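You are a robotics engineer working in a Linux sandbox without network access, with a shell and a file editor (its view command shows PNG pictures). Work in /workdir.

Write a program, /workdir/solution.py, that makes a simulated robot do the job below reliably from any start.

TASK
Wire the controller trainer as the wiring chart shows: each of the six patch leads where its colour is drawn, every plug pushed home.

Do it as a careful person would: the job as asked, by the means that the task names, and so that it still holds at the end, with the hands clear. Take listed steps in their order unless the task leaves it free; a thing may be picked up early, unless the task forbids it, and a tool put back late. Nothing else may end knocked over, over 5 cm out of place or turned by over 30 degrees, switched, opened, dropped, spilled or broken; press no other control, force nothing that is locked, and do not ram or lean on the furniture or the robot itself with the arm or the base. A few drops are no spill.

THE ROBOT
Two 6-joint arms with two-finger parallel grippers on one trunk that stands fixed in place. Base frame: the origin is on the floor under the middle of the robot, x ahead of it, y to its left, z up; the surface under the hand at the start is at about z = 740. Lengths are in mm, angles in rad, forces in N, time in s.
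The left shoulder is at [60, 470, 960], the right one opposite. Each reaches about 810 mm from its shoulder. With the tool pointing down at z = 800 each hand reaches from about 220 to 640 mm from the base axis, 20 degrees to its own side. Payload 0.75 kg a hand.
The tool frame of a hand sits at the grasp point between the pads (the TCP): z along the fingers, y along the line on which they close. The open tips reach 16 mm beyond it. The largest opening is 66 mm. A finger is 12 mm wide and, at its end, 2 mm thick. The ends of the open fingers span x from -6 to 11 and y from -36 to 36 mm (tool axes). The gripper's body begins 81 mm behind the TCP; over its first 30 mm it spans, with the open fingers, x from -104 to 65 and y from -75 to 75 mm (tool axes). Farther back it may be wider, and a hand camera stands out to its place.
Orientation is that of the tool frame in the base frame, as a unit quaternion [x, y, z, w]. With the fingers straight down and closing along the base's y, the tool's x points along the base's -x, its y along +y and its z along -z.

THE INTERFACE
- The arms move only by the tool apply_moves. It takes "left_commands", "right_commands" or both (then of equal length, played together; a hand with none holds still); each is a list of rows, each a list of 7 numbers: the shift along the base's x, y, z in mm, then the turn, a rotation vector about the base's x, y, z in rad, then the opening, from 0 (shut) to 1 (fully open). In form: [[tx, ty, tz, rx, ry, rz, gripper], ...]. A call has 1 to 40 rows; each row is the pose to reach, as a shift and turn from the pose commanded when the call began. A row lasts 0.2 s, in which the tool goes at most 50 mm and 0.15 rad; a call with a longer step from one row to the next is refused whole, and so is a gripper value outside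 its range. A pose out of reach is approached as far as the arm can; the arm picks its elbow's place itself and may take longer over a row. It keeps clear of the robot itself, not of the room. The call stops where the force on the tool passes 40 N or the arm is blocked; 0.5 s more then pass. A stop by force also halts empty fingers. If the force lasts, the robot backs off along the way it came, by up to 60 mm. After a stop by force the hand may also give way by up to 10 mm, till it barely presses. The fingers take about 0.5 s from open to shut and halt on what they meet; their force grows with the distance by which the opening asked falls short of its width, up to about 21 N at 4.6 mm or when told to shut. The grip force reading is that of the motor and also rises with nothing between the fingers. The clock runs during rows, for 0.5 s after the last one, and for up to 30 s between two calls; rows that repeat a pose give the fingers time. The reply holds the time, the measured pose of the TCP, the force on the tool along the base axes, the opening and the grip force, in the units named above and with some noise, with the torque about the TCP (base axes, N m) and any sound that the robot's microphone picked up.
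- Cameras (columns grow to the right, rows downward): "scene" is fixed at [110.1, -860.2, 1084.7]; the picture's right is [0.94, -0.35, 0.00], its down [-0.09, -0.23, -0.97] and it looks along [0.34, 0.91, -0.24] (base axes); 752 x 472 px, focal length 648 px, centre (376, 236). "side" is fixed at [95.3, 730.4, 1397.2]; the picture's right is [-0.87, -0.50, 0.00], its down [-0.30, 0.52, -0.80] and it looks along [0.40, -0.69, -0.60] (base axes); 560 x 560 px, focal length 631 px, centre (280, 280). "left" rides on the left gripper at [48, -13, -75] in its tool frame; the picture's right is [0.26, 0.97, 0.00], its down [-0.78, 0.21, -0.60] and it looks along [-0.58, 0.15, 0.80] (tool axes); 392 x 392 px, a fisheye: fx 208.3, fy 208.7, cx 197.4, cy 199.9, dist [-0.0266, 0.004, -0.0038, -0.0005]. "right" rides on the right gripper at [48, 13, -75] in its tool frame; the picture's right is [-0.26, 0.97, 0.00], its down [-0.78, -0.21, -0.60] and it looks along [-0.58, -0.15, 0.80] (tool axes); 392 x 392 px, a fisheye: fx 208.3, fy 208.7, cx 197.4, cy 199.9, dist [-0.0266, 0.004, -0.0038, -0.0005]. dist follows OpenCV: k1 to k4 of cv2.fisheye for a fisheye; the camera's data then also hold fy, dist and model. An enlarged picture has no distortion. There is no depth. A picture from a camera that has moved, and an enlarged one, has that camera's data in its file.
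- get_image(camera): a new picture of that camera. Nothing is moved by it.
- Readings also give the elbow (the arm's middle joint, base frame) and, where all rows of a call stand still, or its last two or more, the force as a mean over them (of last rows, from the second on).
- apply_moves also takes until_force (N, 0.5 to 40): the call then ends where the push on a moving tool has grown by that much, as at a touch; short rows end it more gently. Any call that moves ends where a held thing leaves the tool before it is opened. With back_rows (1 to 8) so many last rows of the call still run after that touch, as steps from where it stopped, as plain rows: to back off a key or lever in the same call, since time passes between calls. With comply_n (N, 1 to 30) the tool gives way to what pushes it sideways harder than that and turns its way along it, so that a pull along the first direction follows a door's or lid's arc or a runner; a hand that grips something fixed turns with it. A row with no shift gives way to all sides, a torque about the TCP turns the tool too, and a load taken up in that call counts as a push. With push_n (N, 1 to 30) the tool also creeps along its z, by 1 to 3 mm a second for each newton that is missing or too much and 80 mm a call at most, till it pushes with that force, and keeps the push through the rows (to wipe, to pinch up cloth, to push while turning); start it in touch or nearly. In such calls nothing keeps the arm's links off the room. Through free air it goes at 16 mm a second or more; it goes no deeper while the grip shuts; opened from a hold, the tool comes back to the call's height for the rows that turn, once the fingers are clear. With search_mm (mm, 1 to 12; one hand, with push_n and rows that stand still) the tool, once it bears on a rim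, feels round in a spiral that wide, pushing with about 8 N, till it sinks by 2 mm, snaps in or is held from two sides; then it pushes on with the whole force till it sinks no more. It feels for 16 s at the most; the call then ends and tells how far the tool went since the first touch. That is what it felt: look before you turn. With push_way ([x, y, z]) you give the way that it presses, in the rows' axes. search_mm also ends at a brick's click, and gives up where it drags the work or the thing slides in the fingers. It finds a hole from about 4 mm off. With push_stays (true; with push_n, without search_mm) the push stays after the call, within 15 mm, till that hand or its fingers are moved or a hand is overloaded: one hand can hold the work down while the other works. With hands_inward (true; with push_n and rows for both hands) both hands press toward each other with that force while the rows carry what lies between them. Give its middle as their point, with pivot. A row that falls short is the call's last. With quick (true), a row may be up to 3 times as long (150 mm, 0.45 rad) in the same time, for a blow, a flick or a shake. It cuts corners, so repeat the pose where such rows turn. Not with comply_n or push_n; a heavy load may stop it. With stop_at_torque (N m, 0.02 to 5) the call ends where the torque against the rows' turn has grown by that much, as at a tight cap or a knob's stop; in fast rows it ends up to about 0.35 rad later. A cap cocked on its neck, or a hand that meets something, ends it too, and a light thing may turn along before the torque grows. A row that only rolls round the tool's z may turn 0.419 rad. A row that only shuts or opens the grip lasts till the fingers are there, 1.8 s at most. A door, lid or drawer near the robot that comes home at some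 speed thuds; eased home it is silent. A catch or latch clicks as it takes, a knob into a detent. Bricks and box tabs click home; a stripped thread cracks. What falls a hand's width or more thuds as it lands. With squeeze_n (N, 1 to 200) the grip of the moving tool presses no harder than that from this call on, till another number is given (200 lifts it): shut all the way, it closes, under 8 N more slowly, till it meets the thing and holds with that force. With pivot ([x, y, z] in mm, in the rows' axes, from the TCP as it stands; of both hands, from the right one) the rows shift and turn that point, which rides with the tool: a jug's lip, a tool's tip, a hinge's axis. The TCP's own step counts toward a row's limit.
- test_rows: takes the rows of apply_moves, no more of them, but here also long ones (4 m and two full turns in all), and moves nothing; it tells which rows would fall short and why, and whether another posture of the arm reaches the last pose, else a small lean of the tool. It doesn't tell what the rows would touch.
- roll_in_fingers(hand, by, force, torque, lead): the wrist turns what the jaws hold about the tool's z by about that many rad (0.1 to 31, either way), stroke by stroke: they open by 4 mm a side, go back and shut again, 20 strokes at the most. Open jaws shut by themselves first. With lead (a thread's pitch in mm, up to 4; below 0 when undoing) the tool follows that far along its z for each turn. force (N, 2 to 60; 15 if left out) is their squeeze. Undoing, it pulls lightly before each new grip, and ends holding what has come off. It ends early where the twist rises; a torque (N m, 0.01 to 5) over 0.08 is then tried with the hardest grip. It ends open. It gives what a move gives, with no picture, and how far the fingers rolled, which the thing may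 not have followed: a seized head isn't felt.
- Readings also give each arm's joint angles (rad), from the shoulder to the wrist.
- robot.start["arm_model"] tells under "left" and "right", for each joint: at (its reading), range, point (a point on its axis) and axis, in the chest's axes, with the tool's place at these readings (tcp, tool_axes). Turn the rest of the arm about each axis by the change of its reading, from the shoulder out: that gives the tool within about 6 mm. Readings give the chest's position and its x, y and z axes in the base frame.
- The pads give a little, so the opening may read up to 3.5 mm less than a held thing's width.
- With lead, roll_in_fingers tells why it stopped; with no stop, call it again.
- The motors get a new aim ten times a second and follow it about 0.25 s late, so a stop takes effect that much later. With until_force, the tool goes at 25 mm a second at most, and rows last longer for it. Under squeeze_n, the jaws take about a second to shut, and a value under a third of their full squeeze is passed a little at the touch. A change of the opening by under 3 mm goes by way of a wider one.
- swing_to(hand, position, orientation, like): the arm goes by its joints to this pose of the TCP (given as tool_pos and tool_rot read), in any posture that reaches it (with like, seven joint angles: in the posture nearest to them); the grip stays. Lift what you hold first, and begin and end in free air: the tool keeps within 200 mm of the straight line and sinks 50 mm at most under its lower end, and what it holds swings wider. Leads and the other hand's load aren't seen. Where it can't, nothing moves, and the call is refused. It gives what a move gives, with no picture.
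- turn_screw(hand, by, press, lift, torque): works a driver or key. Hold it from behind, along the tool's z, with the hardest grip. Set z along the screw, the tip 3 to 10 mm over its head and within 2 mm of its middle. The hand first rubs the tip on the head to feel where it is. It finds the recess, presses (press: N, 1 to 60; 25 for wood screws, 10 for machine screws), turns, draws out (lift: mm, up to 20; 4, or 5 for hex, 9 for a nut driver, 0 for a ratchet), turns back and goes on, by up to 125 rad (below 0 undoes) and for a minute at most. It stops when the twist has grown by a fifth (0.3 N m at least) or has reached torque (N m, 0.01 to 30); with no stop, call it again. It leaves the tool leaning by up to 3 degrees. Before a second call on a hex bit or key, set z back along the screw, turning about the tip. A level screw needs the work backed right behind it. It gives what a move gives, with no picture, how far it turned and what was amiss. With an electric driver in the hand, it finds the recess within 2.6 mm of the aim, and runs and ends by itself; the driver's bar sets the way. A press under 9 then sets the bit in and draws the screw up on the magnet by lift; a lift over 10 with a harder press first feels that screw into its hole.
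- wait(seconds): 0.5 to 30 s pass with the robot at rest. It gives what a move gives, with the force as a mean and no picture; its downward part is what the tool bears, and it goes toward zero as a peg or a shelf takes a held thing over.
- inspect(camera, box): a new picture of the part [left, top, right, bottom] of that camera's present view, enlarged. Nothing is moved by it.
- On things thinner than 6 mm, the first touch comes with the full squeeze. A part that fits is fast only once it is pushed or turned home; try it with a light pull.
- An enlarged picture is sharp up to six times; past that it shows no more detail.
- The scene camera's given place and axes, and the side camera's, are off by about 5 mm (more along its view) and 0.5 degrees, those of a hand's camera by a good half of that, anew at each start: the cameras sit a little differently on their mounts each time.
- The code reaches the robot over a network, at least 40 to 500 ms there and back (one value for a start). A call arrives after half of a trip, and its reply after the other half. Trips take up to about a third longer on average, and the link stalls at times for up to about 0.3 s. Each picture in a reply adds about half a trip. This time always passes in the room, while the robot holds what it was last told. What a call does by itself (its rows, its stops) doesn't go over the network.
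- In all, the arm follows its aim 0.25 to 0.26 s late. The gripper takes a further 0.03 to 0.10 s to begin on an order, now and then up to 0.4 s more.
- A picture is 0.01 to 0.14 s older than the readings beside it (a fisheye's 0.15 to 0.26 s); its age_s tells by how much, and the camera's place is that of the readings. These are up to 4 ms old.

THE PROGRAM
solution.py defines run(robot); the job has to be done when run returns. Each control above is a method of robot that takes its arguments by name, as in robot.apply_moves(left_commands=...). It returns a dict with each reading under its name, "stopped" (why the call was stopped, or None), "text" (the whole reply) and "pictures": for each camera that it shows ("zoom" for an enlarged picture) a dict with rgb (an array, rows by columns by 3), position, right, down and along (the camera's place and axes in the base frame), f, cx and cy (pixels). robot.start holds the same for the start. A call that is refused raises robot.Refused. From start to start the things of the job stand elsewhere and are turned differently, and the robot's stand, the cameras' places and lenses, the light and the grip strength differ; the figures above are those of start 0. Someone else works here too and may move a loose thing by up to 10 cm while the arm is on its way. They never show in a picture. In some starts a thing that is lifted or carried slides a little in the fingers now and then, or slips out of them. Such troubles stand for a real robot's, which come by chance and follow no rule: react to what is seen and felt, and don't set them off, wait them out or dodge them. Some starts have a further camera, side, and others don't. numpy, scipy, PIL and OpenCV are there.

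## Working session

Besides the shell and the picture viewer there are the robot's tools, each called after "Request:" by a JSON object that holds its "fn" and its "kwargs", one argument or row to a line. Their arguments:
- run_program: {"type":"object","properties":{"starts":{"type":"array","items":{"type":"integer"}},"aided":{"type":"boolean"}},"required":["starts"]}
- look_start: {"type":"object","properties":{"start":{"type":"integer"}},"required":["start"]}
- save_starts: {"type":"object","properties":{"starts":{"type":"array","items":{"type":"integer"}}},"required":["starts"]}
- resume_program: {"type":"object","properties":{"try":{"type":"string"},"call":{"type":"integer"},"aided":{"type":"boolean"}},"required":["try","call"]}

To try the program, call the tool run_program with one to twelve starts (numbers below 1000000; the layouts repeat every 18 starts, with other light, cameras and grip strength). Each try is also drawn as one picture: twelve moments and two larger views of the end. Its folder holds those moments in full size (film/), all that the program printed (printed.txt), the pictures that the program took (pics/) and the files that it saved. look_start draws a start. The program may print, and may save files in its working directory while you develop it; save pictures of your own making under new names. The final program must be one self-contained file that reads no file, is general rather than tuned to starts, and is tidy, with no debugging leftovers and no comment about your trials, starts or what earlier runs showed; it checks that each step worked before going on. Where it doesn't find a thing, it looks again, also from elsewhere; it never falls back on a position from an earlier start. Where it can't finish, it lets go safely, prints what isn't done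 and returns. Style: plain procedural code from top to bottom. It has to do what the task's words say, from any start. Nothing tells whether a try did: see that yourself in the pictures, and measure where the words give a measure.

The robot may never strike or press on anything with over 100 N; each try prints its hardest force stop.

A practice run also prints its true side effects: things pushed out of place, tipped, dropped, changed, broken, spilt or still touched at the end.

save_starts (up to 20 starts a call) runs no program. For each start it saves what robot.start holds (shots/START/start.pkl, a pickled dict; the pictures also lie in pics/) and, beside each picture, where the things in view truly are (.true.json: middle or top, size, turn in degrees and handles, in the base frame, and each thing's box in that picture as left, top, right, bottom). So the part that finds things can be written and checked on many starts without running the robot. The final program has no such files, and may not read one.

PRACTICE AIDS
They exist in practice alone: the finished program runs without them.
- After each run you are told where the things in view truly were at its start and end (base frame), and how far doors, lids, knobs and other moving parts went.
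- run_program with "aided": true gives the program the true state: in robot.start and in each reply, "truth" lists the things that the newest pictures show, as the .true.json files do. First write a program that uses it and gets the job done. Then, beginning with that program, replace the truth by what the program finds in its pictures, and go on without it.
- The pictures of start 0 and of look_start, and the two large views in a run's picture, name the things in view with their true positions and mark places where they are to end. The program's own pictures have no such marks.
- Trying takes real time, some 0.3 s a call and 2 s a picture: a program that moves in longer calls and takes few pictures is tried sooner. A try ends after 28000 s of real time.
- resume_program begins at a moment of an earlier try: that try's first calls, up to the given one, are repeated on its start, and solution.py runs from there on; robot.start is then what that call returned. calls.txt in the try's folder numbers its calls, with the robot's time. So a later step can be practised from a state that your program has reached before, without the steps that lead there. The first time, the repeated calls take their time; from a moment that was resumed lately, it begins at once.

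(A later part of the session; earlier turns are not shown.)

```bash
cd /workdir/dev; cat p6.py
```

```text
from p5 import *
#CUT


# ---------------------------------------------------------------- handling plugs

def holding(hand):
    return 9.5 < width(hand) < 12.6


def in_room(hand, held):
    """A held plug's pose in the room, from its pose in the tool frame."""
    place, axes = pose(hand)
    return place + axes @ held[0], axes @ held[1]


def in_hand(hand, plug):
    """A plug's pose in the tool frame, centred between the pads."""
    place, axes = pose(hand)
    return (plug[0] - place) @ axes * [1, 0, 1], unit(plug[1] @ axes * [1, 0, 1])


def lower(hand, place, axes):
    """Comes straight down to a pose, so that the fingertips just bear on what may be under them. Stops at an obstacle."""
    for _ in range(3):
        short = glide(hand, place + 7 * UP, axes, step=6)
        state['note'].append(round(short, 1))#DBG
        if short > 8:
            return
        if length((pose(hand)[0] - place) * FLAT) < 1.7:
            break
    for _ in range(3):
        short = glide(hand, place - 2 * UP, axes, step=4)
        state['note'].append(round(short, 1))#DBG
        if short > 8 or pose(hand)[0][2] - place[2] < 1.5 or state["reading"][hand + "_ft_force"][2] > 4:
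            return


def withdraw(hand):
    """Opens the fingers a little and draws them away from a plug."""
    if not state["gap"][hand]:
        set_gap(hand, np.clip(round(width(hand)) + 12, RELEASE_GAP, 35))
    place, axes = pose(hand)
    way = way_out(hand, place, axes, state["gap"][hand])
    glide(hand, place + 40 * (UP if way is None else way) + 12 * UP, step=10)


def pick(hand, plug, grasp):
    """Picks up a loose plug; gives its pose in the tool frame, or None."""
    state["failed"].append((hand, grasp, body(plug)))
    make_room(hand, body(plug))
    place, axes = grasp_pose(plug, grasp)
    way = way_out(hand, place, axes, grasp_gap(grasp))
    set_gap(hand, grasp_gap(grasp))
    if not travel(hand, inverse(hand, place + 65 * way, axes), table_z() + 160):
        return None
    for back in (45, 26):
        short = glide(hand, place + back * way, axes, step=8)
        plug = confirm_plug(hand, state["colour"], plug, True) or plug
        grasp = best_grasp(hand, plug, *grasp[:2], 0.2)[1]
        if short > 15 or not grasp:
            log('regrasp None', short)
            withdraw(hand)
            return None
        place, axes = grasp_pose(plug, grasp)
        way = way_out(hand, place, axes, grasp_gap(grasp))
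    if grasp_gap(grasp) != state["gap"][hand]:
        set_gap(hand, grasp_gap(grasp))
    lower(hand, place, axes)
    error = pose(hand)[0] - place
    log('down', error @ about_z(heading(plug[1])), np.degrees(turn_of(axes.T @ pose(hand)[1])), state["reading"][hand + "_ft_force"], 'grasp', np.degrees(grasp[:4]).round(), grasp.shift, 'pinch', pinches(plug, place, axes))
    if length(error) < 7:
        set_gap(hand, 0)
        place, axes = pose(hand)
        above = place[2] - floor_height(plug, axes, grasp_gap(grasp))
        tip, pin = swung(plug, grasp.skew, grasp.shift)
        held = in_hand(hand, (tip + UP * (above if above < 2 and not grasp.roll else 0), pin))
        log('grip', width(hand), held[0], np.degrees(np.arctan2(held[1][0], held[1][2])).round())
        if holding(hand):
            glide(hand, place + 55 * UP)
        if holding(hand):
            state["failed"].pop()
            return held
    log('lost', width(hand))
    state["stirred"] = True
    withdraw(hand)
    return None


def see_held(hand, held, known):
    """Measures how a plug sits in the fingers; None if it can't be made out. A known pose is kept unless it clearly changed."""
    place, axes = pose(hand)
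    tip, pin = in_room(hand, held)
    for radius, slides, pitches in ((24, (0, 4, -4), (0,)), (38, (0, 6, -6, 12, -12), (0, 0.2, -0.2, 0.4, -0.4))):
        view = look(hand, around(tip - 12 * pin, radius))
        starts = [(tip + aside * axes[:, 1], pin) for aside in (2.5, -2.5)]
        starts += [(tip - GRIP_AT * pin + (GRIP_AT + slide) * way, way) for slide in slides for pitch in pitches
                   for way in [turn(pitch * axes[:, 1]) @ pin]]
        share, *kept = fit_plug(view, tip, pin, last=30, reaches=(0.7, 0.7), firm=(2, 2))
        options = [(share + 0.25 * known, *kept)] + [fit_plug(view, *start, last=30, firm=(0.4, 0.3)) for start in starts]
        share, *plug = max(options, key=lambda option: option[0] - (abs(option[2] @ axes[:, 1]) > 0.13))
        log('held', round(options[0][0] - .25 * known, 2), round(max(o[0] for o in options[1:]), 2), (plug[0] - place) @ axes, np.degrees(np.arctan2(plug[1] @ axes[:, 0], plug[1] @ axes[:, 2])).round(1), np.degrees(plug[1] @ axes[:, 1]).round(1), radius, view=view, plug=plug)
        if share > 0.6 and abs(plug[1] @ axes[:, 1]) <= 0.13:
            return (plug[0] - place) @ axes, plug[1] @ axes
    return None


def see_tipping(hand, held):
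    """A held plug's pose anew if the picture clearly shows it tipped between the pads, else as it was."""
    place, axes = pose(hand)
    tip, pin = in_room(hand, held)
    view = look(hand, around(tip - 12 * pin, 24))
    sight, options = unit(tip - PIN * pin - view["place"]), []
    for pitch in (0, -0.35, -0.28, -0.21, 0.21, 0.28, 0.35, 0.42, 0.5, 0.57):
        way = turn(pitch * axes[:, 1]) @ pin
        start = tip + PIN * (way - pin) + sight * ((GRIP_AT - PIN) * (way - pin) @ sight)
        share, *plug = fit_plug(view, start, way, last=30, reaches=(1, 0.7), firm=(0.1, 0.3))
        options.append((share - 0.15, ((plug[0] - place) @ axes, plug[1] @ axes)) if pitch else (share, held))
    log('tipping', [round(float(o[0]), 2) for o in options], view=view)
    return max(options, key=lambda option: option[0])[1]


def bring(hand, goal, height, via=()):
    """Carries a held plug through free air; tells whether it got there. A taut cable may have tugged at the other plug."""
    arrived = travel(hand, goal, height, via)
    if length(np.multiply(state["reading"][hand + "_ft_force"], FLAT)) > 14:
        log('TAUT', state["reading"][hand + "_ft_force"])
        state["stirred"] = True
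        state["loosened"] |= {socket for socket, colour in state["seated"].items() if colour == state["colour"]}
    return arrived and holding(hand)


def sink(hand):
    """Goes straight down till a held plug is just over what lies under it, or till the hand meets something."""
    place = pose(hand)[0]
    glide(hand, place * FLAT + UP * min(place[2], rest_level(place) + 25), until_force=15)


def lay_down(hand, held, plug, grasp, via):
    """Lays a held plug down at a pose; gives the pose in which it was left."""
    make_room(hand, body(plug))
    place, axes = grasp_pose(plug, Grasp(*grasp[:2]))
    if bring(hand, inverse(hand, place + 40 * UP, axes), table_z() + 110, via):
        glide(hand, place + 3 * UP, axes, step=8)
    elif holding(hand):
        sink(hand)
    laid = in_room(hand, held)
    log('laid', width(hand), body(laid))
    withdraw(hand)
    state["tried"].append(plug)
    return laid[0] * FLAT + UP * rest_level(body(laid)), unit(laid[1] * FLAT)


def sighted_place(socket):
    """Where a socket is, as the hand's camera saw the panel last."""
    middle, axes = state["sighted"]
    return middle + axes @ SOCKETS[socket]


def see_socket(hand, socket, reach):
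    """Looks at the panel round a socket; tells whether it could be made out."""
    view = look(hand, around(sighted_place(socket), reach))
    middle, axes, shares = fit_rings(view, *state["sighted"], reaches=(5, 3, 2) if reach > 60 else (3, 2, 1.5), stiff=0.05)
    log('socket', shares[socket].round(2), shares.sum().round(1), middle + axes @ SOCKETS[socket] - socket_place(socket), np.degrees(turn_of(axes @ state['panel'][1].T)), view=view, panel=(middle, axes))
    if shares[socket] < 0.3 and shares.sum() < 1.5:
        return False
    state["sighted"] = middle, axes
    return True


def approach(hand, held, socket, bearing, offset):
    """Brings a held plug down toward its socket, or beside it, looking at both; gives its pose in the fingers, or None."""
    state["sighted"], seen = state["panel"], False
    for height, reach in ((45, 90), (22, 45)):
        if held and holding(hand):
            glide(hand, *upright_pose(held, sighted_place(socket) + offset + height * UP, bearing), step=8)
            seen |= see_socket(hand, socket, reach)
            held = see_held(hand, held, True)
    state["stirred"] |= length((sighted_place(socket) - socket_place(socket)) * FLAT) > 4
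    return held if seen else None


def side_step(hand, held, socket, bearing):
    """From which side a plug next slides to a socket that a cable gets in the way of: an offset, or zero for from above."""
    tries = state["pinched"].count(socket)
    offsets = [SWEEP * about_z(bearing + angle)[:, 0] for angle in (np.pi, 1.4, -1.4, 0)]
    offsets = [offset for offset in offsets if all(
        clearance(hand, q, 12) > 3 and joint_room(q) > 0.02 for share in (1, -0.7)
        for q in [inverse(hand, *upright_pose(held, socket_place(socket) + share * offset, bearing))])]
    return offsets[(tries - 1) % len(offsets)] if tries and offsets else np.zeros(3)


def sweep(hand, held, socket, bearing, offset):
    """Lowers a held plug beside its socket and moves it past the hole just over the panel, to shove cables away."""
    for share, height in ((1, 7), (1, 2), (0, 1.5), (-0.7, 1.5), (-0.3, 3)):
        glide(hand, *upright_pose(held, sighted_place(socket) + share * offset + height * UP, bearing), step=5)
        log('sweep', (in_room(hand, held)[0] - sighted_place(socket)) @ about_z(bearing), state["reading"][hand + "_ft_force"], view=look(hand, around(sighted_place(socket), 45)))


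def hover(hand, held, socket, bearing):
    """Brings a held plug's tip to just over the middle of its socket; tells whether it got there."""
    error = np.zeros(3)
    for step, (height, damping) in enumerate(((4 if socket in state["pinched"] else 8, 0), (4, 0.2), *[(3.5, 0.6)] * 4)):
        glide(hand, *upright_pose(held, sighted_place(socket) + height * UP + damping * error * FLAT, bearing), step=8)
        if not step:
            see_socket(hand, socket, 45)
        error = in_room(hand, held)[0] - sighted_place(socket)
        log('aim', height, error @ about_z(bearing))
        if length(error * FLAT) < 0.8 and error[2] < 7:
            break
    return holding(hand) and length(error * FLAT) < 3


def true_tip(hand, held, socket):
    """From a plug that stands on the panel: by how much its tip is off what the picture alone suggests, in the tool frame."""
    eye, tip = camera_pose(hand, read_joints(hand), state["offsets"][hand])[0], in_room(hand, held)[0]
    normal = state["sighted"][1][:, 2]
    beyond = (sighted_place(socket) - tip) @ normal / (unit(tip - eye) @ normal)
    log('contact', round(beyond, 1), tip + beyond * unit(tip - eye) - sighted_place(socket))
    return np.clip(beyond, -7, 7) * unit(tip - eye) @ pose(hand)[1]


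def seat(hand, held, socket, bearing):
    """Sets a plug on its socket and presses it till it snaps home. After a miss it sees where the tip stands, and aims anew."""
    drift, stray = state["drift"][hand], np.zeros(3)
    for force, aside in ((7, 0), (8, 0), (10, 0), (10, 1.8), (10, -1.8)):
        aimed = held[0] + drift + stray + aside * np.cross(held[1], [0, 1, 0]), held[1]
        if not hover(hand, aimed, socket, bearing):
            break
        glide(hand, pose(hand)[0] - UP * (in_room(hand, aimed)[0] - sighted_place(socket) + 4), step=4)
        state['note'].append(((in_room(hand, aimed)[0] - sighted_place(socket)) @ about_z(bearing)).round(1).tolist())#DBG
        press(hand, [force])
        error = in_room(hand, aimed)[0] - sighted_place(socket)
        entered = error[2] < -2.8
        if not entered and see_socket(hand, socket, 45):
            held = see_held(hand, held, True) or held
            drift = true_tip(hand, held, socket)
            stray = np.clip(0.3 * stray + 0.6 * (error * FLAT) @ pose(hand)[1], -3, 3)
        if entered and "snap" not in state["heard"]:
            press(hand, [13, 17, 21, 25])
        log('peck', 'SNAP' if 'snap' in state['heard'] else 'jam' if entered else 'miss', (in_room(hand, aimed)[0] - sighted_place(socket)) @ about_z(bearing), width(hand), 'drift', drift, 'stray', stray)
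        if "snap" in state["heard"]:
            state["drift"][hand] = (state["drift"][hand] + drift) / 2
            return True
        glide(hand, pose(hand)[0] + UP * (np.clip((sighted_place(socket) - in_room(hand, aimed)[0])[2], 0, PIN) + 7), step=6)
    return False


def is_home(hand, socket):
    """Whether a plug that stands between the open fingers is down on the panel."""
    view = look(hand, around(sighted_place(socket) + 15 * UP, 45))
    middle, axes, _ = fit_rings(view, *state["sighted"], reaches=(3, 2, 1.5), stiff=0.05)
    height = standing_height(view, middle + axes @ SOCKETS[socket], axes[:, 2])
    log('standing', socket, state['seated'][socket], height, 'true', state['robot'].height(socket), view=view, panel=(middle, axes))
    return height < 1.4


def pull_out(hand, socket):
    """Grips the seated plug that stands between the fingers and pulls it out; tells whether it has it."""
    set_gap(hand, 0)
    place = pose(hand)[0]
    state["stirred"] = True
    state["loosened"].add(socket)
    if holding(hand):
        press(hand, np.linspace(-12, -26, 10))
        log('unplugged', state['heard'], width(hand))
    if holding(hand) and pose(hand)[0][2] - place[2] > PIN - 3:
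        del state["seated"][socket]
        glide(hand, place + 75 * UP, step=8)
    return holding(hand) and socket not in state["seated"]


def plug_in(hand, held, socket):
    """Carries a held plug to its socket, pushes it home and lets go; tells whether it is in.

    After a failure it tries from another direction. A plug that springs back off a cable under it is pulled out again.
    """
    bearings = []
    while holding(hand) and len(bearings) < 2:
        held = see_held(hand, held, False)
        if held and (bearings or socket in state["pinched"]):
            held = see_tipping(hand, held)
        if not held or not 24 < (held[0] - PAD) @ held[1] < 44:
            break
        cost, bearing = best_bearing(hand, socket, held, 0.3, bearings)
        offset = side_step(hand, held, socket, bearing)
        log('bearing', hand, socket, round(cost, 1), np.degrees(bearing).round(), offset)
        make_room(hand, socket_place(socket))
        above = inverse(hand, *upright_pose(held, socket_place(socket) + offset + 70 * UP, bearing))
        if cost == np.inf or not bring(hand, above, table_z() + 160):
            break
        seen = approach(hand, held, socket, bearing, offset)
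        if seen and offset.any():
            sweep(hand, seen, socket, bearing, offset)
        if seen and seat(hand, seen, socket, bearing):
            state["seated"][socket] = state["colour"]
            state["loosened"].discard(socket)
            set_gap(hand, RELEASE_GAP)
            if is_home(hand, socket):
                return True
            state["pinched"].append(socket)
            if state["pinched"].count(socket) > 5 or not pull_out(hand, socket):
                return socket in state["seated"]
            held = seen
        else:
            state["stirred"] = True
            bearings.append(bearing)
            glide(hand, pose(hand)[0] + 55 * UP, step=8)
    return False


def reach_for(hand, socket):
    """Puts the open fingers round a seated plug; tells whether they got there."""
    held, state["sighted"] = ready_hold(READY_ANGLE), state["panel"]
    cost, bearing = best_bearing(hand, socket, held, 0.3)
    place, axes = upright_pose(held, socket_place(socket) - PIN * UP, bearing)
    way = unit(UP / 3 - axes[:, 2])
    make_room(hand, place)
    set_gap(hand, GRASP_GAP)
    if cost == np.inf or not travel(hand, inverse(hand, place + 80 * way, axes), table_z() + 160):
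        return False
    for back in (55, 28, 0, 0):
        place = upright_pose(held, sighted_place(socket) - PIN * UP, bearing)[0]
        short = glide(hand, place + back * way, axes, step=6)
        if back:
            see_socket(hand, socket, 35 + back)
    log('unplug', socket, round(short, 1))
    return short < 5


# ---------------------------------------------------------------- the job

def carry(plug, partner, hand, grasp, place, held=None, via=()):
    """Takes a plug, which may be held already, to another place on the table."""
    log('move', hand, grasp and np.degrees(grasp[:4]).round(), place and body(place), place and np.degrees(heading(place[1])).round(), np.round(via).tolist())
    if not hand:
        state["failed"].append((None, None, body(plug)))
    held = hand and (held or pick(hand, plug, grasp))
    if held:
        laid = lay_down(hand, held, place, grasp, via)
        state["loose"][state["colour"]] = [laid] + ([dragged(partner, [*via, tail(laid)])] if partner else [])


def tow(plug, picks, sockets, held=None):
    """Draws a lead far out to one side, so that its other plug follows into the open, and lays it beside the trainer.

    The stiff cable may shove the other plug on the way back, so it is not to point at the table's edge or at the trainer.
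    """
    side, middle = SIDE[picks[0][1]], state["panel"][0]
    via = ([] if held else lane_route(body(plug), side, 300)) + [[max(middle[0] - 50, 410), middle[1] + side * 520, table_z() + 220]]
    partner = middle * FLAT + [-100, side * 210, table_z() + 6], np.array([0, -side, 0])
    places = [(cost + max(0, state["edge"] - (tail(place) - TRAIL * place[1])[0]) / 15, place)
              for cost, place in places_to_plug_from(socket_costs(sockets[1]), socket_place(sockets[0]), partner)
              if side * on_panel(body(place))[1] > 0 and on_panel(body(place))[0] > -60 and side * place[1][1] < 0.1]
    hand, grasp, place = plan_move(plug, picks, places)
    log('tow', hand)
    if held and not hand:
        _, hand, grasp = picks[0]
        place = min(places, key=lambda option: option[0])[1]
    carry(plug, partner, hand, grasp, place, held, via)


def fetch(plugs, sockets):
    """Brings a loose lead a step nearer to lying in the open on the side of its first socket."""
    taker = nearer_hand(sockets[0])
    options = [(cost + 5 * (hand != taker) - SIDE[taker] * body(plug)[1] / 300, hand, index)
               for index, plug in enumerate(plugs) for cost, hand, _ in picks_of(plug)]
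    if not options:
        state["tried"].append(plugs[0])
        return
    _, hand, index = min(options)
    plug, partner = plugs[index], plugs[1 - index] if len(plugs) > 1 else None
    picks = [option for option in picks_of(plug) if option[1] == hand]
    if hand == taker:
        tow(plug, picks, sockets)
    else:
        hand, grasp, place = plan_move(plug, picks, places_to_hand_over(taker))
        via = lane_route(body(plug), SIDE[taker], SIDE[taker] * on_panel(body(place))[1]) if place else ()
        carry(plug, partner, hand, grasp, place, via=via)


def nearer_hand(socket):
    return "left" if SOCKETS[socket, 1] > 0 else "right"


def start_over(sockets):
    """Pulls out the one plug of a lead that is in, to draw its other plug from where it can't be found or picked up."""
    socket = next(socket for socket in sockets if socket in state["seated"])
    hand = nearer_hand(socket)
    state.update(tried=[], failed=[])
    if reach_for(hand, socket) and pull_out(hand, socket):
        plug = socket_place(socket), np.array([1.0, 0, 0])
        tow(plug, [(0, hand, Grasp(READY_ANGLE, np.pi))], sockets, ready_hold(READY_ANGLE))
    else:
        withdraw(hand)


def make_sure(socket):
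    """Takes a close look at a plug that may have come loose, and plugs it in anew if it has."""
    hand = nearer_hand(socket)
    if reach_for(hand, socket):
        if is_home(hand, socket):
            state["loosened"].discard(socket)
        elif pull_out(hand, socket):
            plug = socket_place(socket), np.array([1.0, 0, 0])
            return deliver(hand, ready_hold(READY_ANGLE), socket, plug, Grasp(READY_ANGLE, np.pi), None, socket_place(socket))
    withdraw(hand)


def deliver(hand, held, socket, plug, grasp, partner, anchor):
    """Plugs a held plug in, or else lays it down where it can be taken anew."""
    if plug_in(hand, held, socket):
        state["loose"][state["colour"]] = [partner] if partner else []
        state["tried"] = []
    elif holding(hand):
        places = places_to_plug_from(socket_costs(socket), anchor, partner)
        place = plan_move(plug, [(0, hand, grasp)], places)[2] or min(places, key=lambda option: option[0])[1]
        return carry(plug, partner, hand, grasp, place, held)
    withdraw(hand)


def stuck(plug):
    """Whether a loose plug lies where it can't be picked up."""
    failures = sum(length(spot - body(plug)) < 25 for _, _, spot in state["failed"])
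    return failures > 2 or min([np.inf] + [option[0] for option in picks_of(plug)]) > 14


def advance(colour, sockets):
    """Takes one step with a lead: plugs one end in, or lays it where it is easier to take."""
    empty = [socket for socket in sockets if socket not in state["seated"]]
    plugs = find_plugs(colour, len(empty))
    state["picks"] = {}
    trouble = len(plugs) < len(empty) or any(map(stuck, plugs))
    if trouble: log('trouble', len(plugs), [stuck(p) for p in plugs])#DBG
    if len(empty) == 1 and (trouble or len(state["tried"]) > 5):
        return start_over(sockets)
    if not plugs:
        state["stirred"] = True
        return
    astray = any(on_panel(body(plug))[1] * np.sign(SOCKETS[sockets[0], 1]) < -20 for plug in plugs)
    if len(empty) == 2 and (trouble or astray) and len(state["tried"]) < 6:
        return fetch(plugs, sockets)
    socket, costs = empty[0], socket_costs(empty[0])
    anchor = socket_place(min(sockets, key=lambda socket: socket in empty))
    options = []
    for plug, partner in zip(plugs, plugs[::-1] if len(plugs) > 1 else [None]):
        strain = length((tail(partner) - anchor) * FLAT) - SLACK if partner else 0
        cramp = max(0, 40 - free_space(body(partner)[None])[0]) / 12 if partner else 0
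        cost, hand, grasp = plan_direct(plug, costs)
        rank = min(cost, 20) + cramp + (10 + strain / 50 if strain > 0 else strain / 100)
        options.append((rank, cost, strain, hand, grasp, plug, partner))
    _, cost, strain, hand, grasp, plug, partner = min(options, key=lambda option: option[0])
    log('plan', colour, socket, {h: round(float(costs[h, READY_ANGLE]), 1) for h in SIDE}, round(cost, 1), round(strain), hand, grasp and np.degrees(grasp[:4]).round())
    if strain > 0 and len(state["tried"]) < 5:
        move = plan_move(partner, picks_of(partner), places_to_plug_from(socket_costs(empty[1]), anchor, plug))
        if move[0]:
            return carry(partner, plug, *move)
    if cost > min(costs.values()) + 3 + len(state["tried"]):
        move = plan_move(plug, picks_of(plug), places_to_plug_from(costs, anchor, partner))
        if move[0] or not hand:
            return carry(plug, partner, *move)
    held = hand and pick(hand, plug, grasp)
    if held:
        deliver(hand, held, socket, plug, grasp, partner, anchor)


def unsure(sockets):
    """Those of some sockets whose plugs are in but may have come loose."""
    return [socket for socket in sockets if socket in state["seated"] and socket in state["loosened"]]


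def is_done(sockets):
    return all(socket in state["seated"] for socket in sockets) and not unsure(sockets)


def wire(colour, sockets):
    """Works at one lead till both its plugs are in."""
    state.update(colour=colour, tried=[], failed=[])
    for k in range(14):
        if state["stirred"]:
            check_trainer(np.array([0, 20 * np.sign(SOCKETS[sockets[0], 1]), 0]))
        if is_done(sockets) or state["reading"]["time_s"] > TIME_LIMIT:
            break
        if all(socket in state["seated"] for socket in sockets):
            make_sure(unsure(sockets)[0])
        else:
            advance(colour, sockets)
        state['robot'].shot(f'{colour}{k}'); state['robot'].wait(seconds=0.5); state['robot'].snap(f'{colour} {k} {len(state["seated"])}')#DBG
    state["stirred"] = True


def wire_trainer():
    """Does the whole job; tells what is left undone."""
    if not (find_trainer() or find_trainer()):
        return ["the trainer was not found"]
    log('trainer', state['panel'][0])
    wiring = read_chart(min(SIDE, key=lambda hand: length(pose(hand)[0] - state["panel"][0])))
    if not wiring:
        return ["the wiring chart could not be read"]
    state['note'].clear()
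    survey()
    state['wiring'] = wiring; state['robot'].wait(seconds=0.5); state['robot'].snap('surveyed')#DBG
    for _ in range(3):
        for colour in sorted(wiring, key=lambda colour: (abs(SOCKETS[wiring[colour][0], 1]), wiring[colour][0])):
            if not is_done(wiring[colour]):
                wire(colour, wiring[colour])
        seen = [check_trainer(np.array([0, 70 * side, 0])) for side in (1, -1)]
        if is_done(range(len(SOCKETS))) or state["reading"]["time_s"] > TIME_LIMIT:
            break
    return ([f"no {colour} plug is surely home in socket {socket + 1}" for colour in wiring for socket in wiring[colour]
             if not is_done([socket]) or state["pinched"].count(socket) > 5]
            + ["the finished wiring could not be checked by eye"] * (not any(seen)))


def let_go(hand):
    """Puts down what a hand may still hold, and parks it."""
    if not state["gap"][hand]:
        sink(hand)
        withdraw(hand)
    park(hand)


def run(robot):
    begin(robot)
    state['logger'] = robot.logger#DBG
    try:
        undone = wire_trainer()
    except robot.Refused as refusal:
        undone = [f"{len(SOCKETS) - len(state['seated'])} plugs, as the robot refused a move: {refusal}"]
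    for hand in SIDE:
        let_go(hand)
    print("Not done: " + "; ".join(undone) if undone else "All six leads are plugged in as the chart shows.")
```

```bash
cd /workdir/dev; cat p2.py; cat p3.py; cat p4.py
```

```text
from p1 import *
#CUT


def outline_mask(view, solids):
    """A mask of the picture: 0 where one of these convex solids, given by its corners, lies."""
    mask = np.ones(view["rgb"].shape[:2], np.uint8)
    for corners in solids:
        hull = cv2.convexHull(np.clip(project(view, np.array(corners, float)), -9000, 9000).astype(np.int32))
        cv2.fillConvexPoly(mask, hull, 0)
    return mask


def in_sight(view, margin=0.025):
    """A mask of the picture: 1 where the hand's own fingers do not hide the room."""
    eye, camera = mount(view["hand"], state["offsets"][view["hand"]][6:])
    solids = [[(x, side * (view["gap"] / 2 + y), z) for x0, x1, thick, z in part for x in (x0, x1) for y in (0, thick)]
              for side in (1, -1) for part in (FINGER[:4], FINGER[3:])]
    solids.append(list(itertools.product((-25, 22), (-60, 60), (-72, -78))))
    mask = outline_mask(dict(view, place=eye, axes=camera), solids)
    return (cv2.distanceTransform(mask, cv2.DIST_L2, 3) > margin * view["f"]).astype(np.float32)


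def flatten(view, middle, axes, half, step, shown=1):
    """A plane as seen square on, with a mask of what is in sight. Rows run along its x, columns along its y."""
    x, y = (step * np.arange(-int(h / step), int(h / step) + 1) for h in half)
    pixels = project(view, middle + x[:, None, None] * axes[:, 0] + y[None, :, None] * axes[:, 1])
    shrink = step * view["f"] / length(middle - view["place"])
    image = cv2.GaussianBlur(view["rgb"].astype(np.float32), (0, 0), max(0.3, 0.35 * shrink))
    return sample(image, pixels), (sample(in_sight(view) * shown, pixels) > 0.99).astype(np.float32)


def edges_along(values):
    """For each row of samples: where it changes most, as a fraction of the row, and by how much."""
    rows = np.arange(len(values))
    k = np.clip(values.argmax(1), 1, values.shape[1] - 2)
    before, peak, after = values[rows, k - 1], values[rows, k], values[rows, k + 1]
    shift = np.clip(0.5 * (before - after) / np.minimum(before - 2 * peak + after, -1e-9), -1, 1)
    return (k + shift + 1) / (values.shape[1] + 1), peak


# ---------------------------------------------------------------- the trainer

def contrast(image, mask):
    """Local light and dark of a flattened picture, whatever the exposure."""
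    grey = np.log(image.mean(-1) + 8)
    around = cv2.GaussianBlur(grey * mask, (0, 0), 5) / (cv2.GaussianBlur(mask, (0, 0), 5) + 1e-6)
    return cv2.GaussianBlur(np.tanh(3 * (grey - around)) * mask, (0, 0), 0.8)


def drawn_panel():
    """The trainer's top as it is known before it has been seen: light fields with dark rings."""
    x, y = np.meshgrid(np.arange(-100, 101, 2.0), np.arange(-134, 135, 2.0), indexing="ij")
    image = np.where((np.abs(x) > 31) & (np.abs(x) < 86) & (np.abs(y) < 125), 200, 130)
    image[(np.abs(x) > 58) & (np.abs(x) < 83) & (np.abs(y) < 120)] = 140
    for socket in SOCKETS:
        image[np.hypot(x - socket[0], y - socket[1]) < RING] = 55
    return contrast(image[..., None].astype(np.float32), np.ones(x.shape, np.float32))


def match_panel(view, middle, axes, reach, swing):
    """Slides and turns the panel's pattern over the picture, near a pose; gives the best pose."""
    pattern = state["pattern"]
    half = np.array(pattern.shape) - 1.0 + reach
    best = (-np.inf, middle, axes)
    for angle in np.arange(-swing, swing + 0.01, 0.04):
        turned = axes @ about_z(angle)
        image, mask = flatten(view, middle, turned, half, 2)
        covered = cv2.matchTemplate(mask, pattern ** 2, cv2.TM_CCORR) + 0.1 * (pattern ** 2).sum()
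        scores = cv2.matchTemplate(contrast(image, mask), pattern, cv2.TM_CCORR) / covered ** 0.75
        if scores.max() > best[0]:
            shift = 2 * (np.array(np.unravel_index(scores.argmax(), scores.shape)) - np.array(scores.shape) // 2)
            best = (scores.max(), middle + turned[:, :2] @ shift, turned)
    return best[1:]


def likeness(view, middle, axes):
    """How well the picture agrees with the panel's pattern at this pose, from -1 to 1."""
    image, mask = flatten(view, middle, axes, np.array(state["pattern"].shape) - 1.0, 2)
    seen, pattern = contrast(image, mask), state["pattern"] * mask
    return (seen * pattern).sum() / np.sqrt((seen ** 2).sum() * (pattern ** 2).sum() + 1e-6)


def fit_rings(view, middle, axes, reaches=(6, 4, 2.5, 2), stiff=0.02):
    """Refines the panel's pose on the rims of its rings; also gives the share of each rim that fits."""
    outward = np.tile([about_z(a)[:, 0] for a in np.arange(32) * np.pi / 16], (12, 1))
    centres = np.repeat(SOCKETS, 32, 0)
    grey = cv2.GaussianBlur(view["rgb"].astype(np.float32).mean(-1), (0, 0), 0.7)
    mask = in_sight(view)
    pivot = SOCKETS[np.argmin(length((middle + SOCKETS @ axes.T - view["place"]) @ view["axes"][:, :2]))]

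    def moved(x):
        turned = turn(x[3:] / 100) @ axes
        return middle + axes @ pivot - turned @ pivot + x[:3], turned

    def misfit(x, index, directions, weight):
        m, a = moved(x)
        eye, d = (view["place"] - m) @ a, directions @ a
        return np.r_[weight * (length(eye - d * eye[2] / d[:, 2:] - centres[index]) - RING), stiff * x * np.repeat([0.2, 1], 3)]

    x = np.zeros(6)
    for reach in reaches:
        m, a = moved(x)
        radii = np.r_[RING + np.linspace(-reach, reach, 21), RING - 3, RING + 2.5]
        pixels = project(view, m + (centres[:, None] + radii[:, None] * outward[:, None]) @ a.T)
        values = sample(grey, pixels) + 5
        where, _ = edges_along(values[:, 2:21] - values[:, :19])
        dark, light = np.minimum(values[:, 21], values[:, :11].min(1)), values[:, [20, 22]].max(1)
        index = np.flatnonzero((sample(mask, pixels).min(1) > 0.99) & (light > 1.5 * dark))
        span = (pixels[:, 20] - pixels[:, 0])[index]
        rim = index, rays(view, pixels[index, 0] + where[index, None] * span), np.minimum(1, length(span) / (3 * reach))
        x = least_squares(misfit, x, args=rim, loss="cauchy", f_scale=reach / 8).x
    return (*moved(x), np.bincount(index[np.abs(misfit(x, *rim)[:-6]) < 0.4] // 32, minlength=12) / 32)


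def locate_panel(view, middle, axes, reach, swing):
    """The panel's pose in a picture, with the share of each ring's rim that fits and its likeness."""
    middle, axes, _ = fit_rings(view, *match_panel(view, middle, axes, reach, swing), reaches=(6, 4))
    options = []
    for columns in (0, -1, 1, -2, 2):
        found = fit_rings(view, middle + 42 * columns * axes[:, 1], axes, reaches=(3, 2))
        options.append((*found, likeness(view, *found[:2])))
    return max(options, key=lambda option: option[3] + 0.05 * option[2].sum())


def calibrate(sightings):
    """Finds the joints' offsets, the cameras' places on the hands and the trainer's pose from rings that were seen."""
    spread = np.tile([0.015, 0.008, 0.008, 0.04, 0.025, 0.025, 3, 3, 3], 2)

    def unpack(x):
        offsets = dict(zip(SIDE, (x[4:] * spread).reshape(2, 9)))
        return offsets, (x[:3] + UP * (TABLE_Z + TRAINER_HEIGHT), about_z(x[3] / 100))

    def misfit(x):
        offsets, (middle, axes) = unpack(x)
        errors = [x[4:], x[2:3] / 4]
        for hand, read, sockets, directions in sightings:
            eye, camera = camera_pose(hand, read, offsets[hand])
            errors.append(np.cross(middle + SOCKETS[sockets] @ axes.T - eye, directions @ camera.T).ravel() / 0.8)
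        return np.concatenate(errors)

    middle, axes = state["panel"]
    guess = np.r_[middle[:2], 0, 100 * heading(axes[:, 0]), np.zeros(18)]
    state["offsets"], state["panel"] = unpack(least_squares(misfit, guess, loss="soft_l1", f_scale=2).x)


def sight_trainer(hand, q, middle, axes, reach, swing, rings):
    """Looks at the trainer from these joint angles; gives the picture and what it shows, if so many rings are in it."""
    if not travel(hand, q, table_z() + 160):
        return None
    view = look(hand, around(middle, 130 + reach))
    middle, axes, shares, alike = locate_panel(view, middle, axes, reach + 10, swing)
    sockets = np.flatnonzero(shares > 0.6)
    return (view, middle, axes, sockets) if alike > 0.7 and len(sockets) >= rings and axes[2, 2] > 0.98 else None


def find_trainer():
    """Finds the trainer, learns its look and calibrates both arms on it; tells whether that worked."""
    state["pattern"] = drawn_panel()
    level = TABLE_Z + TRAINER_HEIGHT
    places = [("right", 440, -20), ("right", 440, -170), ("left", 440, 110), ("left", 420, 270), ("right", 420, -330)]
    while places:
        hand, x, y = places.pop(0)
        park(OTHER[hand])
        target = np.array([x, y, level])
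        options = view_poses(hand, target, 370)
        found = options and sight_trainer(hand, options[0], target, np.eye(3), 170, 0.52, 6)
        for q in (view_poses(hand, found[1], 320)[:5] if found else []):
            if len(found[3]) < 12:
                found = sight_trainer(hand, q, found[1], found[2], 60, 0.08, 12) or found
        if found and len(found[3]) == 12:
            break
    else:
        return False
    state["panel"] = found[1] * FLAT + level * UP, about_z(heading(found[2][:, 0]))
    sightings, flats = [], []
    for hand in (hand, OTHER[hand]):
        park(OTHER[hand])
        visited = [joints(hand)]
        for distance, slant in ((300, 0.25), (250, 0.5), (260, 0), (230, 0.75), (280, 0.25), (240, 0.5), (0, 0)):
            if found:
                view, middle, axes, sockets = found
                directions = unit(middle + SOCKETS[sockets] @ axes.T - view["place"]) @ view["axes"]
                sightings.append((view["hand"], view["read"], sockets, directions))
                calibrate(sightings)
                flats.append(flatten(view, middle, axes, np.array(state["pattern"].shape) - 1.0, 2))
                state["pattern"] = sum(contrast(*flat) for flat in flats) / np.maximum(sum(m for _, m in flats), 1)
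            options = distance and view_poses(hand, state["panel"][0], distance, (slant, slant + 0.25))
            found = None
            if options:
                visited.append(max(options, key=lambda q: min(np.abs(q - v).sum() for v in visited)))
                found = sight_trainer(hand, visited[-1], *state["panel"], 45, 0.08, 6)
        if sum(sighting[0] == hand for sighting in sightings) < 3:
            return False
    state["edge"] = max(state["panel"][0][0] - 200, 185)  # the table reaches at least this far toward the robot
    state['sightings']=sightings#DBG
    return True


def begin(robot):
    level = TABLE_Z + TRAINER_HEIGHT
    state.clear()
    state.update(robot=robot, reading=robot.start, gap={hand: OPENING for hand in SIDE},
                 offsets={hand: np.zeros(9) for hand in SIDE}, seated={}, wood={}, loose={}, tried=[], failed=[],
                 friction={hand: FRICTION.copy() for hand in SIDE}, restarted=[],
                 cables=np.zeros((1, 3)), stirred=False, heard="", loosened=set(), pinched=[], drift={hand: np.zeros(3) for hand in SIDE}, views=[], note=[],
                 panel=(np.array([450.0, 0, level]), np.eye(3)),
                 chart=(np.array([800.0, 0, 800]), np.eye(3), np.array([160.0, 350, 250])))
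    state["lens"] = {hand: ([picture["cx"], picture["cy"]], picture["f"], len(picture["rgb"]))
                     for hand, picture in robot.start.get("pictures", {}).items()}
from p2 import *
#CUT


# ---------------------------------------------------------------- seeing plugs

def tints(rgb):
    """Red against green, blue against green and lightness, as logarithms."""
    log = np.log(rgb + np.float32(10))
    return np.stack([log[..., 0] - log[..., 1], log[..., 2] - log[..., 1], 0.5 * log.mean(-1)], -1)


def box_corners(middle, axes, half):
    return middle + np.array(list(itertools.product(*zip(-half, half)))) @ axes.T


def top_view(view, middle, radius):
    """The level plane through a point from above: tints against the wood, and masks of what shows of it.

    The first mask takes in the trainer's walls, before which a plug may lean; the second leaves them out.
    """
    panel, axes = state["panel"]
    solids = [box_corners(panel + axes @ (SOCKETS[socket] + 22 * UP), axes, np.array([7, 7, 24]))
              for socket in state["seated"]]
    on_table, walls = middle[2] < panel[2] - 20, []
    if on_table:
        walls = [box_corners(panel + axes @ TRAINER_MIDDLE, axes, TRAINER_HALF + 1)]
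        solids += [walls[0][1::2], box_corners(*state["chart"])]
    (image, mask), (_, plane) = (flatten(view, middle, np.eye(3), (radius, radius), STEP, outline_mask(view, hiding))
                                 for hiding in (solids, solids + walls))
    image = tints(image)
    if on_table and plane.mean() > 0.3:
        state["wood"].setdefault(view["hand"], []).append(np.median(image[plane > 0], axis=0))
    image -= np.median(state["wood"].get(view["hand"], [WOOD]), axis=0)
    light = np.where(plane > 0, image[..., 2], np.median(image[plane > 0, 2]) if plane.any() else 0)
    image[..., 2] -= cv2.medianBlur(np.clip(128 + 128 * light, 0, 255).astype(np.uint8), 45) / 128 - 1
    return image, mask, plane


def share_of(colour, image):
    """How much each pixel looks like a lead of this colour, from 0 to 1."""
    tint, (least, greatest) = np.float32(COLOURS[colour][:2]), COLOURS[colour][2:]
    chroma, light = image[..., :2], image[..., 2]
    amount = np.clip(chroma @ tint / (tint @ tint), 0, 2)
    stray = length(chroma - amount[..., None] * tint) / (0.12 + 0.15 * length(tint))
    return np.minimum(amount, 1) * np.exp(-stray ** 2) * np.clip(1 + np.minimum(light - least, greatest - light) / 0.12, 0, 1)


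def note_cables(view, middle, radius):
    """Brings the list of spots on the table where a lead shows up to date, for the part that is in this picture."""
    middle = middle * FLAT + UP * (table_z() + 3)
    image, _, plane = top_view(view, middle, radius)
    shares = np.array([share_of(colour, image) for colour in COLOURS])
    marked = (shares.max(0) > 0.75) * plane
    cells = np.argwhere(marked * cv2.blur(marked, (3, 3)) > 0.4)
    old = state["cables"]
    hidden = sample(plane, (old[None, :, 1::-1] - middle[1::-1]) / STEP + len(plane) / 2)[0] < 0.5
    new = np.c_[middle[:2] + STEP * (cells - len(plane) // 2), shares.argmax(0)[tuple(cells.T)]]
    state["cables"] = np.vstack([old[hidden], new])


def plug_pattern(angle):
    """Weights that add up to 1 over a lying plug, and to less over a cable or a broad patch of its colour."""
    x, y = np.meshgrid(*[STEP * np.arange(-28, 29)] * 2, indexing="ij")
    s, across = 30 - x * np.cos(angle) - y * np.sin(angle), np.abs(y * np.cos(angle) - x * np.sin(angle))
    parts = ((0.45, 15, 44, 0, 3), (0.45, 15, 44, 3, 5.3), (0.2, 46, 62, 0, 2), (-0.6, 2, 11.5, 2.5, 8),
             (-0.2, 2, 11.5, 0, 2.5), (-0.8, 12, 44, 8.5, 12), (-0.3, 50, 62, 5, 9))
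    masks = [(weight, (s0 <= s) & (s <= s1) & (a0 <= across) & (across < a1)) for weight, s0, s1, a0, a1 in parts]
    return sum(weight * mask / mask.sum() for weight, mask in masks).astype(np.float32) / 1.1


def spot_plugs(view, colour, middle, radius):
    """Likely plugs of a colour that lie level about a point: their score, tip and pin direction, the best first."""
    image, mask, plane = top_view(view, middle, radius)
    share, mask = share_of(colour, image), plane if colour == "black" else mask
    angles = np.arange(36) * np.pi / 18
    scores = np.array([cv2.filter2D(share * mask, -1, np.maximum(pattern, 0))
                       + cv2.filter2D(np.maximum(share * mask, 0.2 - mask), -1, np.minimum(pattern, 0))
                       for pattern in map(plug_pattern, angles)])
    best, found = scores.max(0), []
    while best.max() > 0.25 and len(found) < 4:
        row, column = np.unravel_index(best.argmax(), best.shape)
        pin = about_z(angles[scores[:, row, column].argmax()])[:, 0]
        place = middle + STEP * np.array([row - len(best) // 2, column - len(best) // 2, 0])
        found.append((best.max(), place + 30 * pin, pin))
        ends = [(int(column + k * pin[1] / STEP), int(row + k * pin[0] / STEP)) for k in (-22, 18)]
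        cv2.line(best, *ends, 0, int(18 / STEP))
    return found


def outline_axes(tip, pin, eye):
    """The directions from a plug's axis to its side and to its front, as seen from an eye."""
    side = unit(np.cross(pin, eye - tip))
    return side, np.cross(side, pin)


def shoulder_arc(tip, pin, side, front):
    """Points on the front of the edge with which a plug meets the panel."""
    angles = np.radians(np.r_[-60:61:8])[:, None]
    return tip - PIN * pin + 5.2 * (np.sin(angles) * side + np.cos(angles) * front)


def plug_outline(tip, pin, eye, last):
    """Points on a plug's outline as seen from an eye, up to a distance from its tip, and their outward directions."""
    side, front = outline_axes(tip, pin, eye)
    s = np.r_[3:12, 16:44, 44.8, 45.5, 46.2, 49:57]
    s = s[s < last, None]
    radius = np.interp(s, *PLUG.T)
    slope = np.interp(s + 0.5, *PLUG.T) - np.interp(s - 0.5, *PLUG.T)
    arc = shoulder_arc(tip, pin, side, front)
    points = [tip - s * pin + radius * side, tip - s * pin - radius * side, arc, tip + np.c_[[-0.4, 0, 0.4]] * side]
    return np.vstack(points), unit(np.vstack([slope * pin + side, slope * pin - side, np.tile(pin, (len(arc) + 3, 1))]))


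def fit_plug(view, tip, pin, last=57, reaches=(4, 2, 1, 0.7), firm=(0.03, 0.05)):
    """Fits a plug's outline to the picture, holding its distance and its pitch as firmly as told.

    Gives the share of the outline that fits, the tip and the pin's direction.
    """
    if "tints" not in view:
        rgb = view["rgb"].astype(np.float32) + 20
        view.update(tints=cv2.GaussianBlur(tints(rgb) * np.float32([1, 1, 2.5]), (0, 0), 0.9), mask=in_sight(view, 0.005))
    eye = view["place"]
    sight = unit(tip - 25 * pin - eye)
    side = unit(np.cross(pin, sight))
    frame = np.array([side, np.cross(sight, side), sight])
    hold = np.array([0.01, 0.01, firm[0], 0.01, firm[1]])

    def moved(x):
        way = unit(pin + (x[3] * side + x[4] * np.cross(side, pin)) / 25)
        return tip - 25 * pin + x[:3] @ frame + 25 * way, way

    def errors(x, edges, normals):
        return ((project(view, plug_outline(*moved(x), eye, last)[0]) - edges) * normals).sum(1)

    x = np.zeros(5)
    for reach in reaches:
        points, outward = plug_outline(*moved(x), eye, last)
        offsets = np.linspace(-1, 1, int(12 * reach) + 5)
        pixels = project(view, points[:, None] + reach * offsets[:, None] * outward[:, None])
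        values = sample(view["tints"], pixels)
        where, strength = edges_along(length(values[:, 2:] - values[:, :-2]) * np.exp(-0.5 * offsets[1:-1] ** 2))
        span = pixels[:, -1] - pixels[:, 0]
        seen = sample(view["mask"], pixels).min(1) > 0.99
        edges = pixels[:, 0] + where[:, None] * span, 2 * reach * span / (length(span)[:, None] ** 2 + 1e-6)
        weight = np.clip(strength / 0.045, 0, 1) * seen
        error = errors(x, *edges)
        slopes = np.transpose([(errors(x + step, *edges) - error) / 0.01 for step in 0.01 * np.eye(5)])
        change = np.zeros(5)
        for scale in reach / np.array([2, 3, 4, 6, 6, 6]):
            trust = slopes.T * weight ** 2 / (1 + ((error + slopes @ change) / scale) ** 2)
            change = -np.linalg.solve(trust @ slopes + np.diag(hold ** 2), trust @ error + hold ** 2 * x)
        x = x + change
    fits = (np.abs(errors(x, *edges)) < 0.25) & (weight > 0.4)
    sides = fits[:-19].sum() / max(seen[:-19].sum(), 0.5 * len(seen[:-19]))
    return (0.6 * sides + 0.4 * fits[-19:].mean(), *moved(x))


def standing_height(view, place, normal):
    """How much of the outline of a plug in a socket fits, and how far its taper and its shoulder are short of home."""
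    share, tip, pin = fit_plug(view, place - PIN * normal, -normal, last=44, reaches=(2, 1, 0.7), firm=(0.15, 0.3))
    side, front = outline_axes(tip, pin, view["place"])
    across = np.cross(side, place - view["place"])
    tip = tip + pin * ((place - tip) @ across / (pin @ across) + PIN)
    s, heights = np.linspace(44.4, 46.6, 7)[:, None], np.arange(-0.5, 5, 0.25)
    edges = [(1, tip - s * pin + np.interp(s, *PLUG.T) * way, unit(way - 0.75 * pin)) for way in (side, -side)]
    score = 0
    for weight, points, outward in [*edges, (0.7, shoulder_arc(tip, pin, side, front), pin)]:
        inner, outer = (project(view, points - heights[:, None, None] * pin + step * outward) for step in (-0.3, 0.3))
        change = length(sample(view["tints"], inner) - sample(view["tints"], outer)) * (sample(view["mask"], outer) > 0.99)
        score = score + weight * (change / (change + 0.3)).mean(1)
    return share, heights[score.argmax()]
from p3 import *
#CUT


# ---------------------------------------------------------------- the chart

def locate_chart(view):
    """The pose of the panel's drawing on the chart, or None. The drawing is a little larger than the panel."""
    shrunk = dict(view, place=view["place"] / CHART_SCALE)
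    panel = state["panel"][0]
    poses = [match_panel(shrunk, np.array([x, panel[1], table_z() + 146]) / CHART_SCALE,
                         about_z(yaw) @ about_y(-CHART_LEAN), (20, 170), 0)
             for x in panel[0] + np.arange(170, 400, 14) for yaw in np.arange(-0.4, 0.41, 0.1)]
    poses = [fit_rings(shrunk, *found)[:2] for found in sorted(poses, key=lambda found: -likeness(shrunk, *found))[:3]]
    middle, axes = max(poses, key=lambda found: likeness(shrunk, *found))
    state['note'].append(('chart',round(likeness(shrunk, middle, axes),2),(middle*CHART_SCALE).round(),np.degrees([heading(-axes[:,2]),np.arccos(axes[2,2])]).round()))
    return (middle * CHART_SCALE, axes) if likeness(shrunk, middle, axes) > 0.5 else None


def read_dots(view, middle, axes):
    """The tints of the drawn sockets that are in sight, against the drawing as a whole."""
    image, mask = flatten(view, middle, axes * CHART_SCALE, (90, 130), 1)
    image = tints(image)
    image -= np.median(image[mask > 0], axis=0) + [-COLOURS["white"][0], -COLOURS["white"][1], 0]
    spots = [np.s_[int(x) + 87:int(x) + 94, int(y) + 127:int(y) + 134] for x, y, _ in SOCKETS]
    return {socket: np.median(image[spot], axis=(0, 1)) for socket, spot in enumerate(spots) if mask[spot].all()}


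def pair_dots(dots):
    """The two sockets of each colour, or None if the dots' colours are not clear."""
    shares = np.array([share_of(colour, np.array([dots[socket] for socket in sorted(dots)])) for colour in COLOURS])
    ends, sockets = linear_sum_assignment(np.repeat(shares, 2, axis=0), maximize=True)
    state['note'].append(shares[ends // 2, sockets].round(2))
    if shares[ends // 2, sockets].min() < 0.35:
        return None
    return dict(zip(COLOURS, np.sort(sockets.reshape(-1, 2)).tolist()))


def read_chart(hand):
    """Finds the chart and reads which sockets each colour joins; None if it can't be read."""
    target, dots = state["panel"][0] * FLAT + [260, 0, table_z() + 130], {}
    for attempt in range(8):
        park(OTHER[hand])
        options = view_poses(hand, target, 330, (0.9, 1.05, 1.2))
        if options and travel(hand, options[attempt // 2 * 3 % len(options)], table_z() + 200):
            view = look(hand, around(target, 250))
            found = locate_chart(view)
            if found:
                target, axes = found
                state["chart"] = target + axes @ CHART_MIDDLE, axes, CHART_HALF
                dots.update(read_dots(view, target, axes))
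                wiring = len(dots) == len(SOCKETS) and pair_dots(dots)
                if wiring:
                    return wiring
        hand = OTHER[hand]
    return None
```

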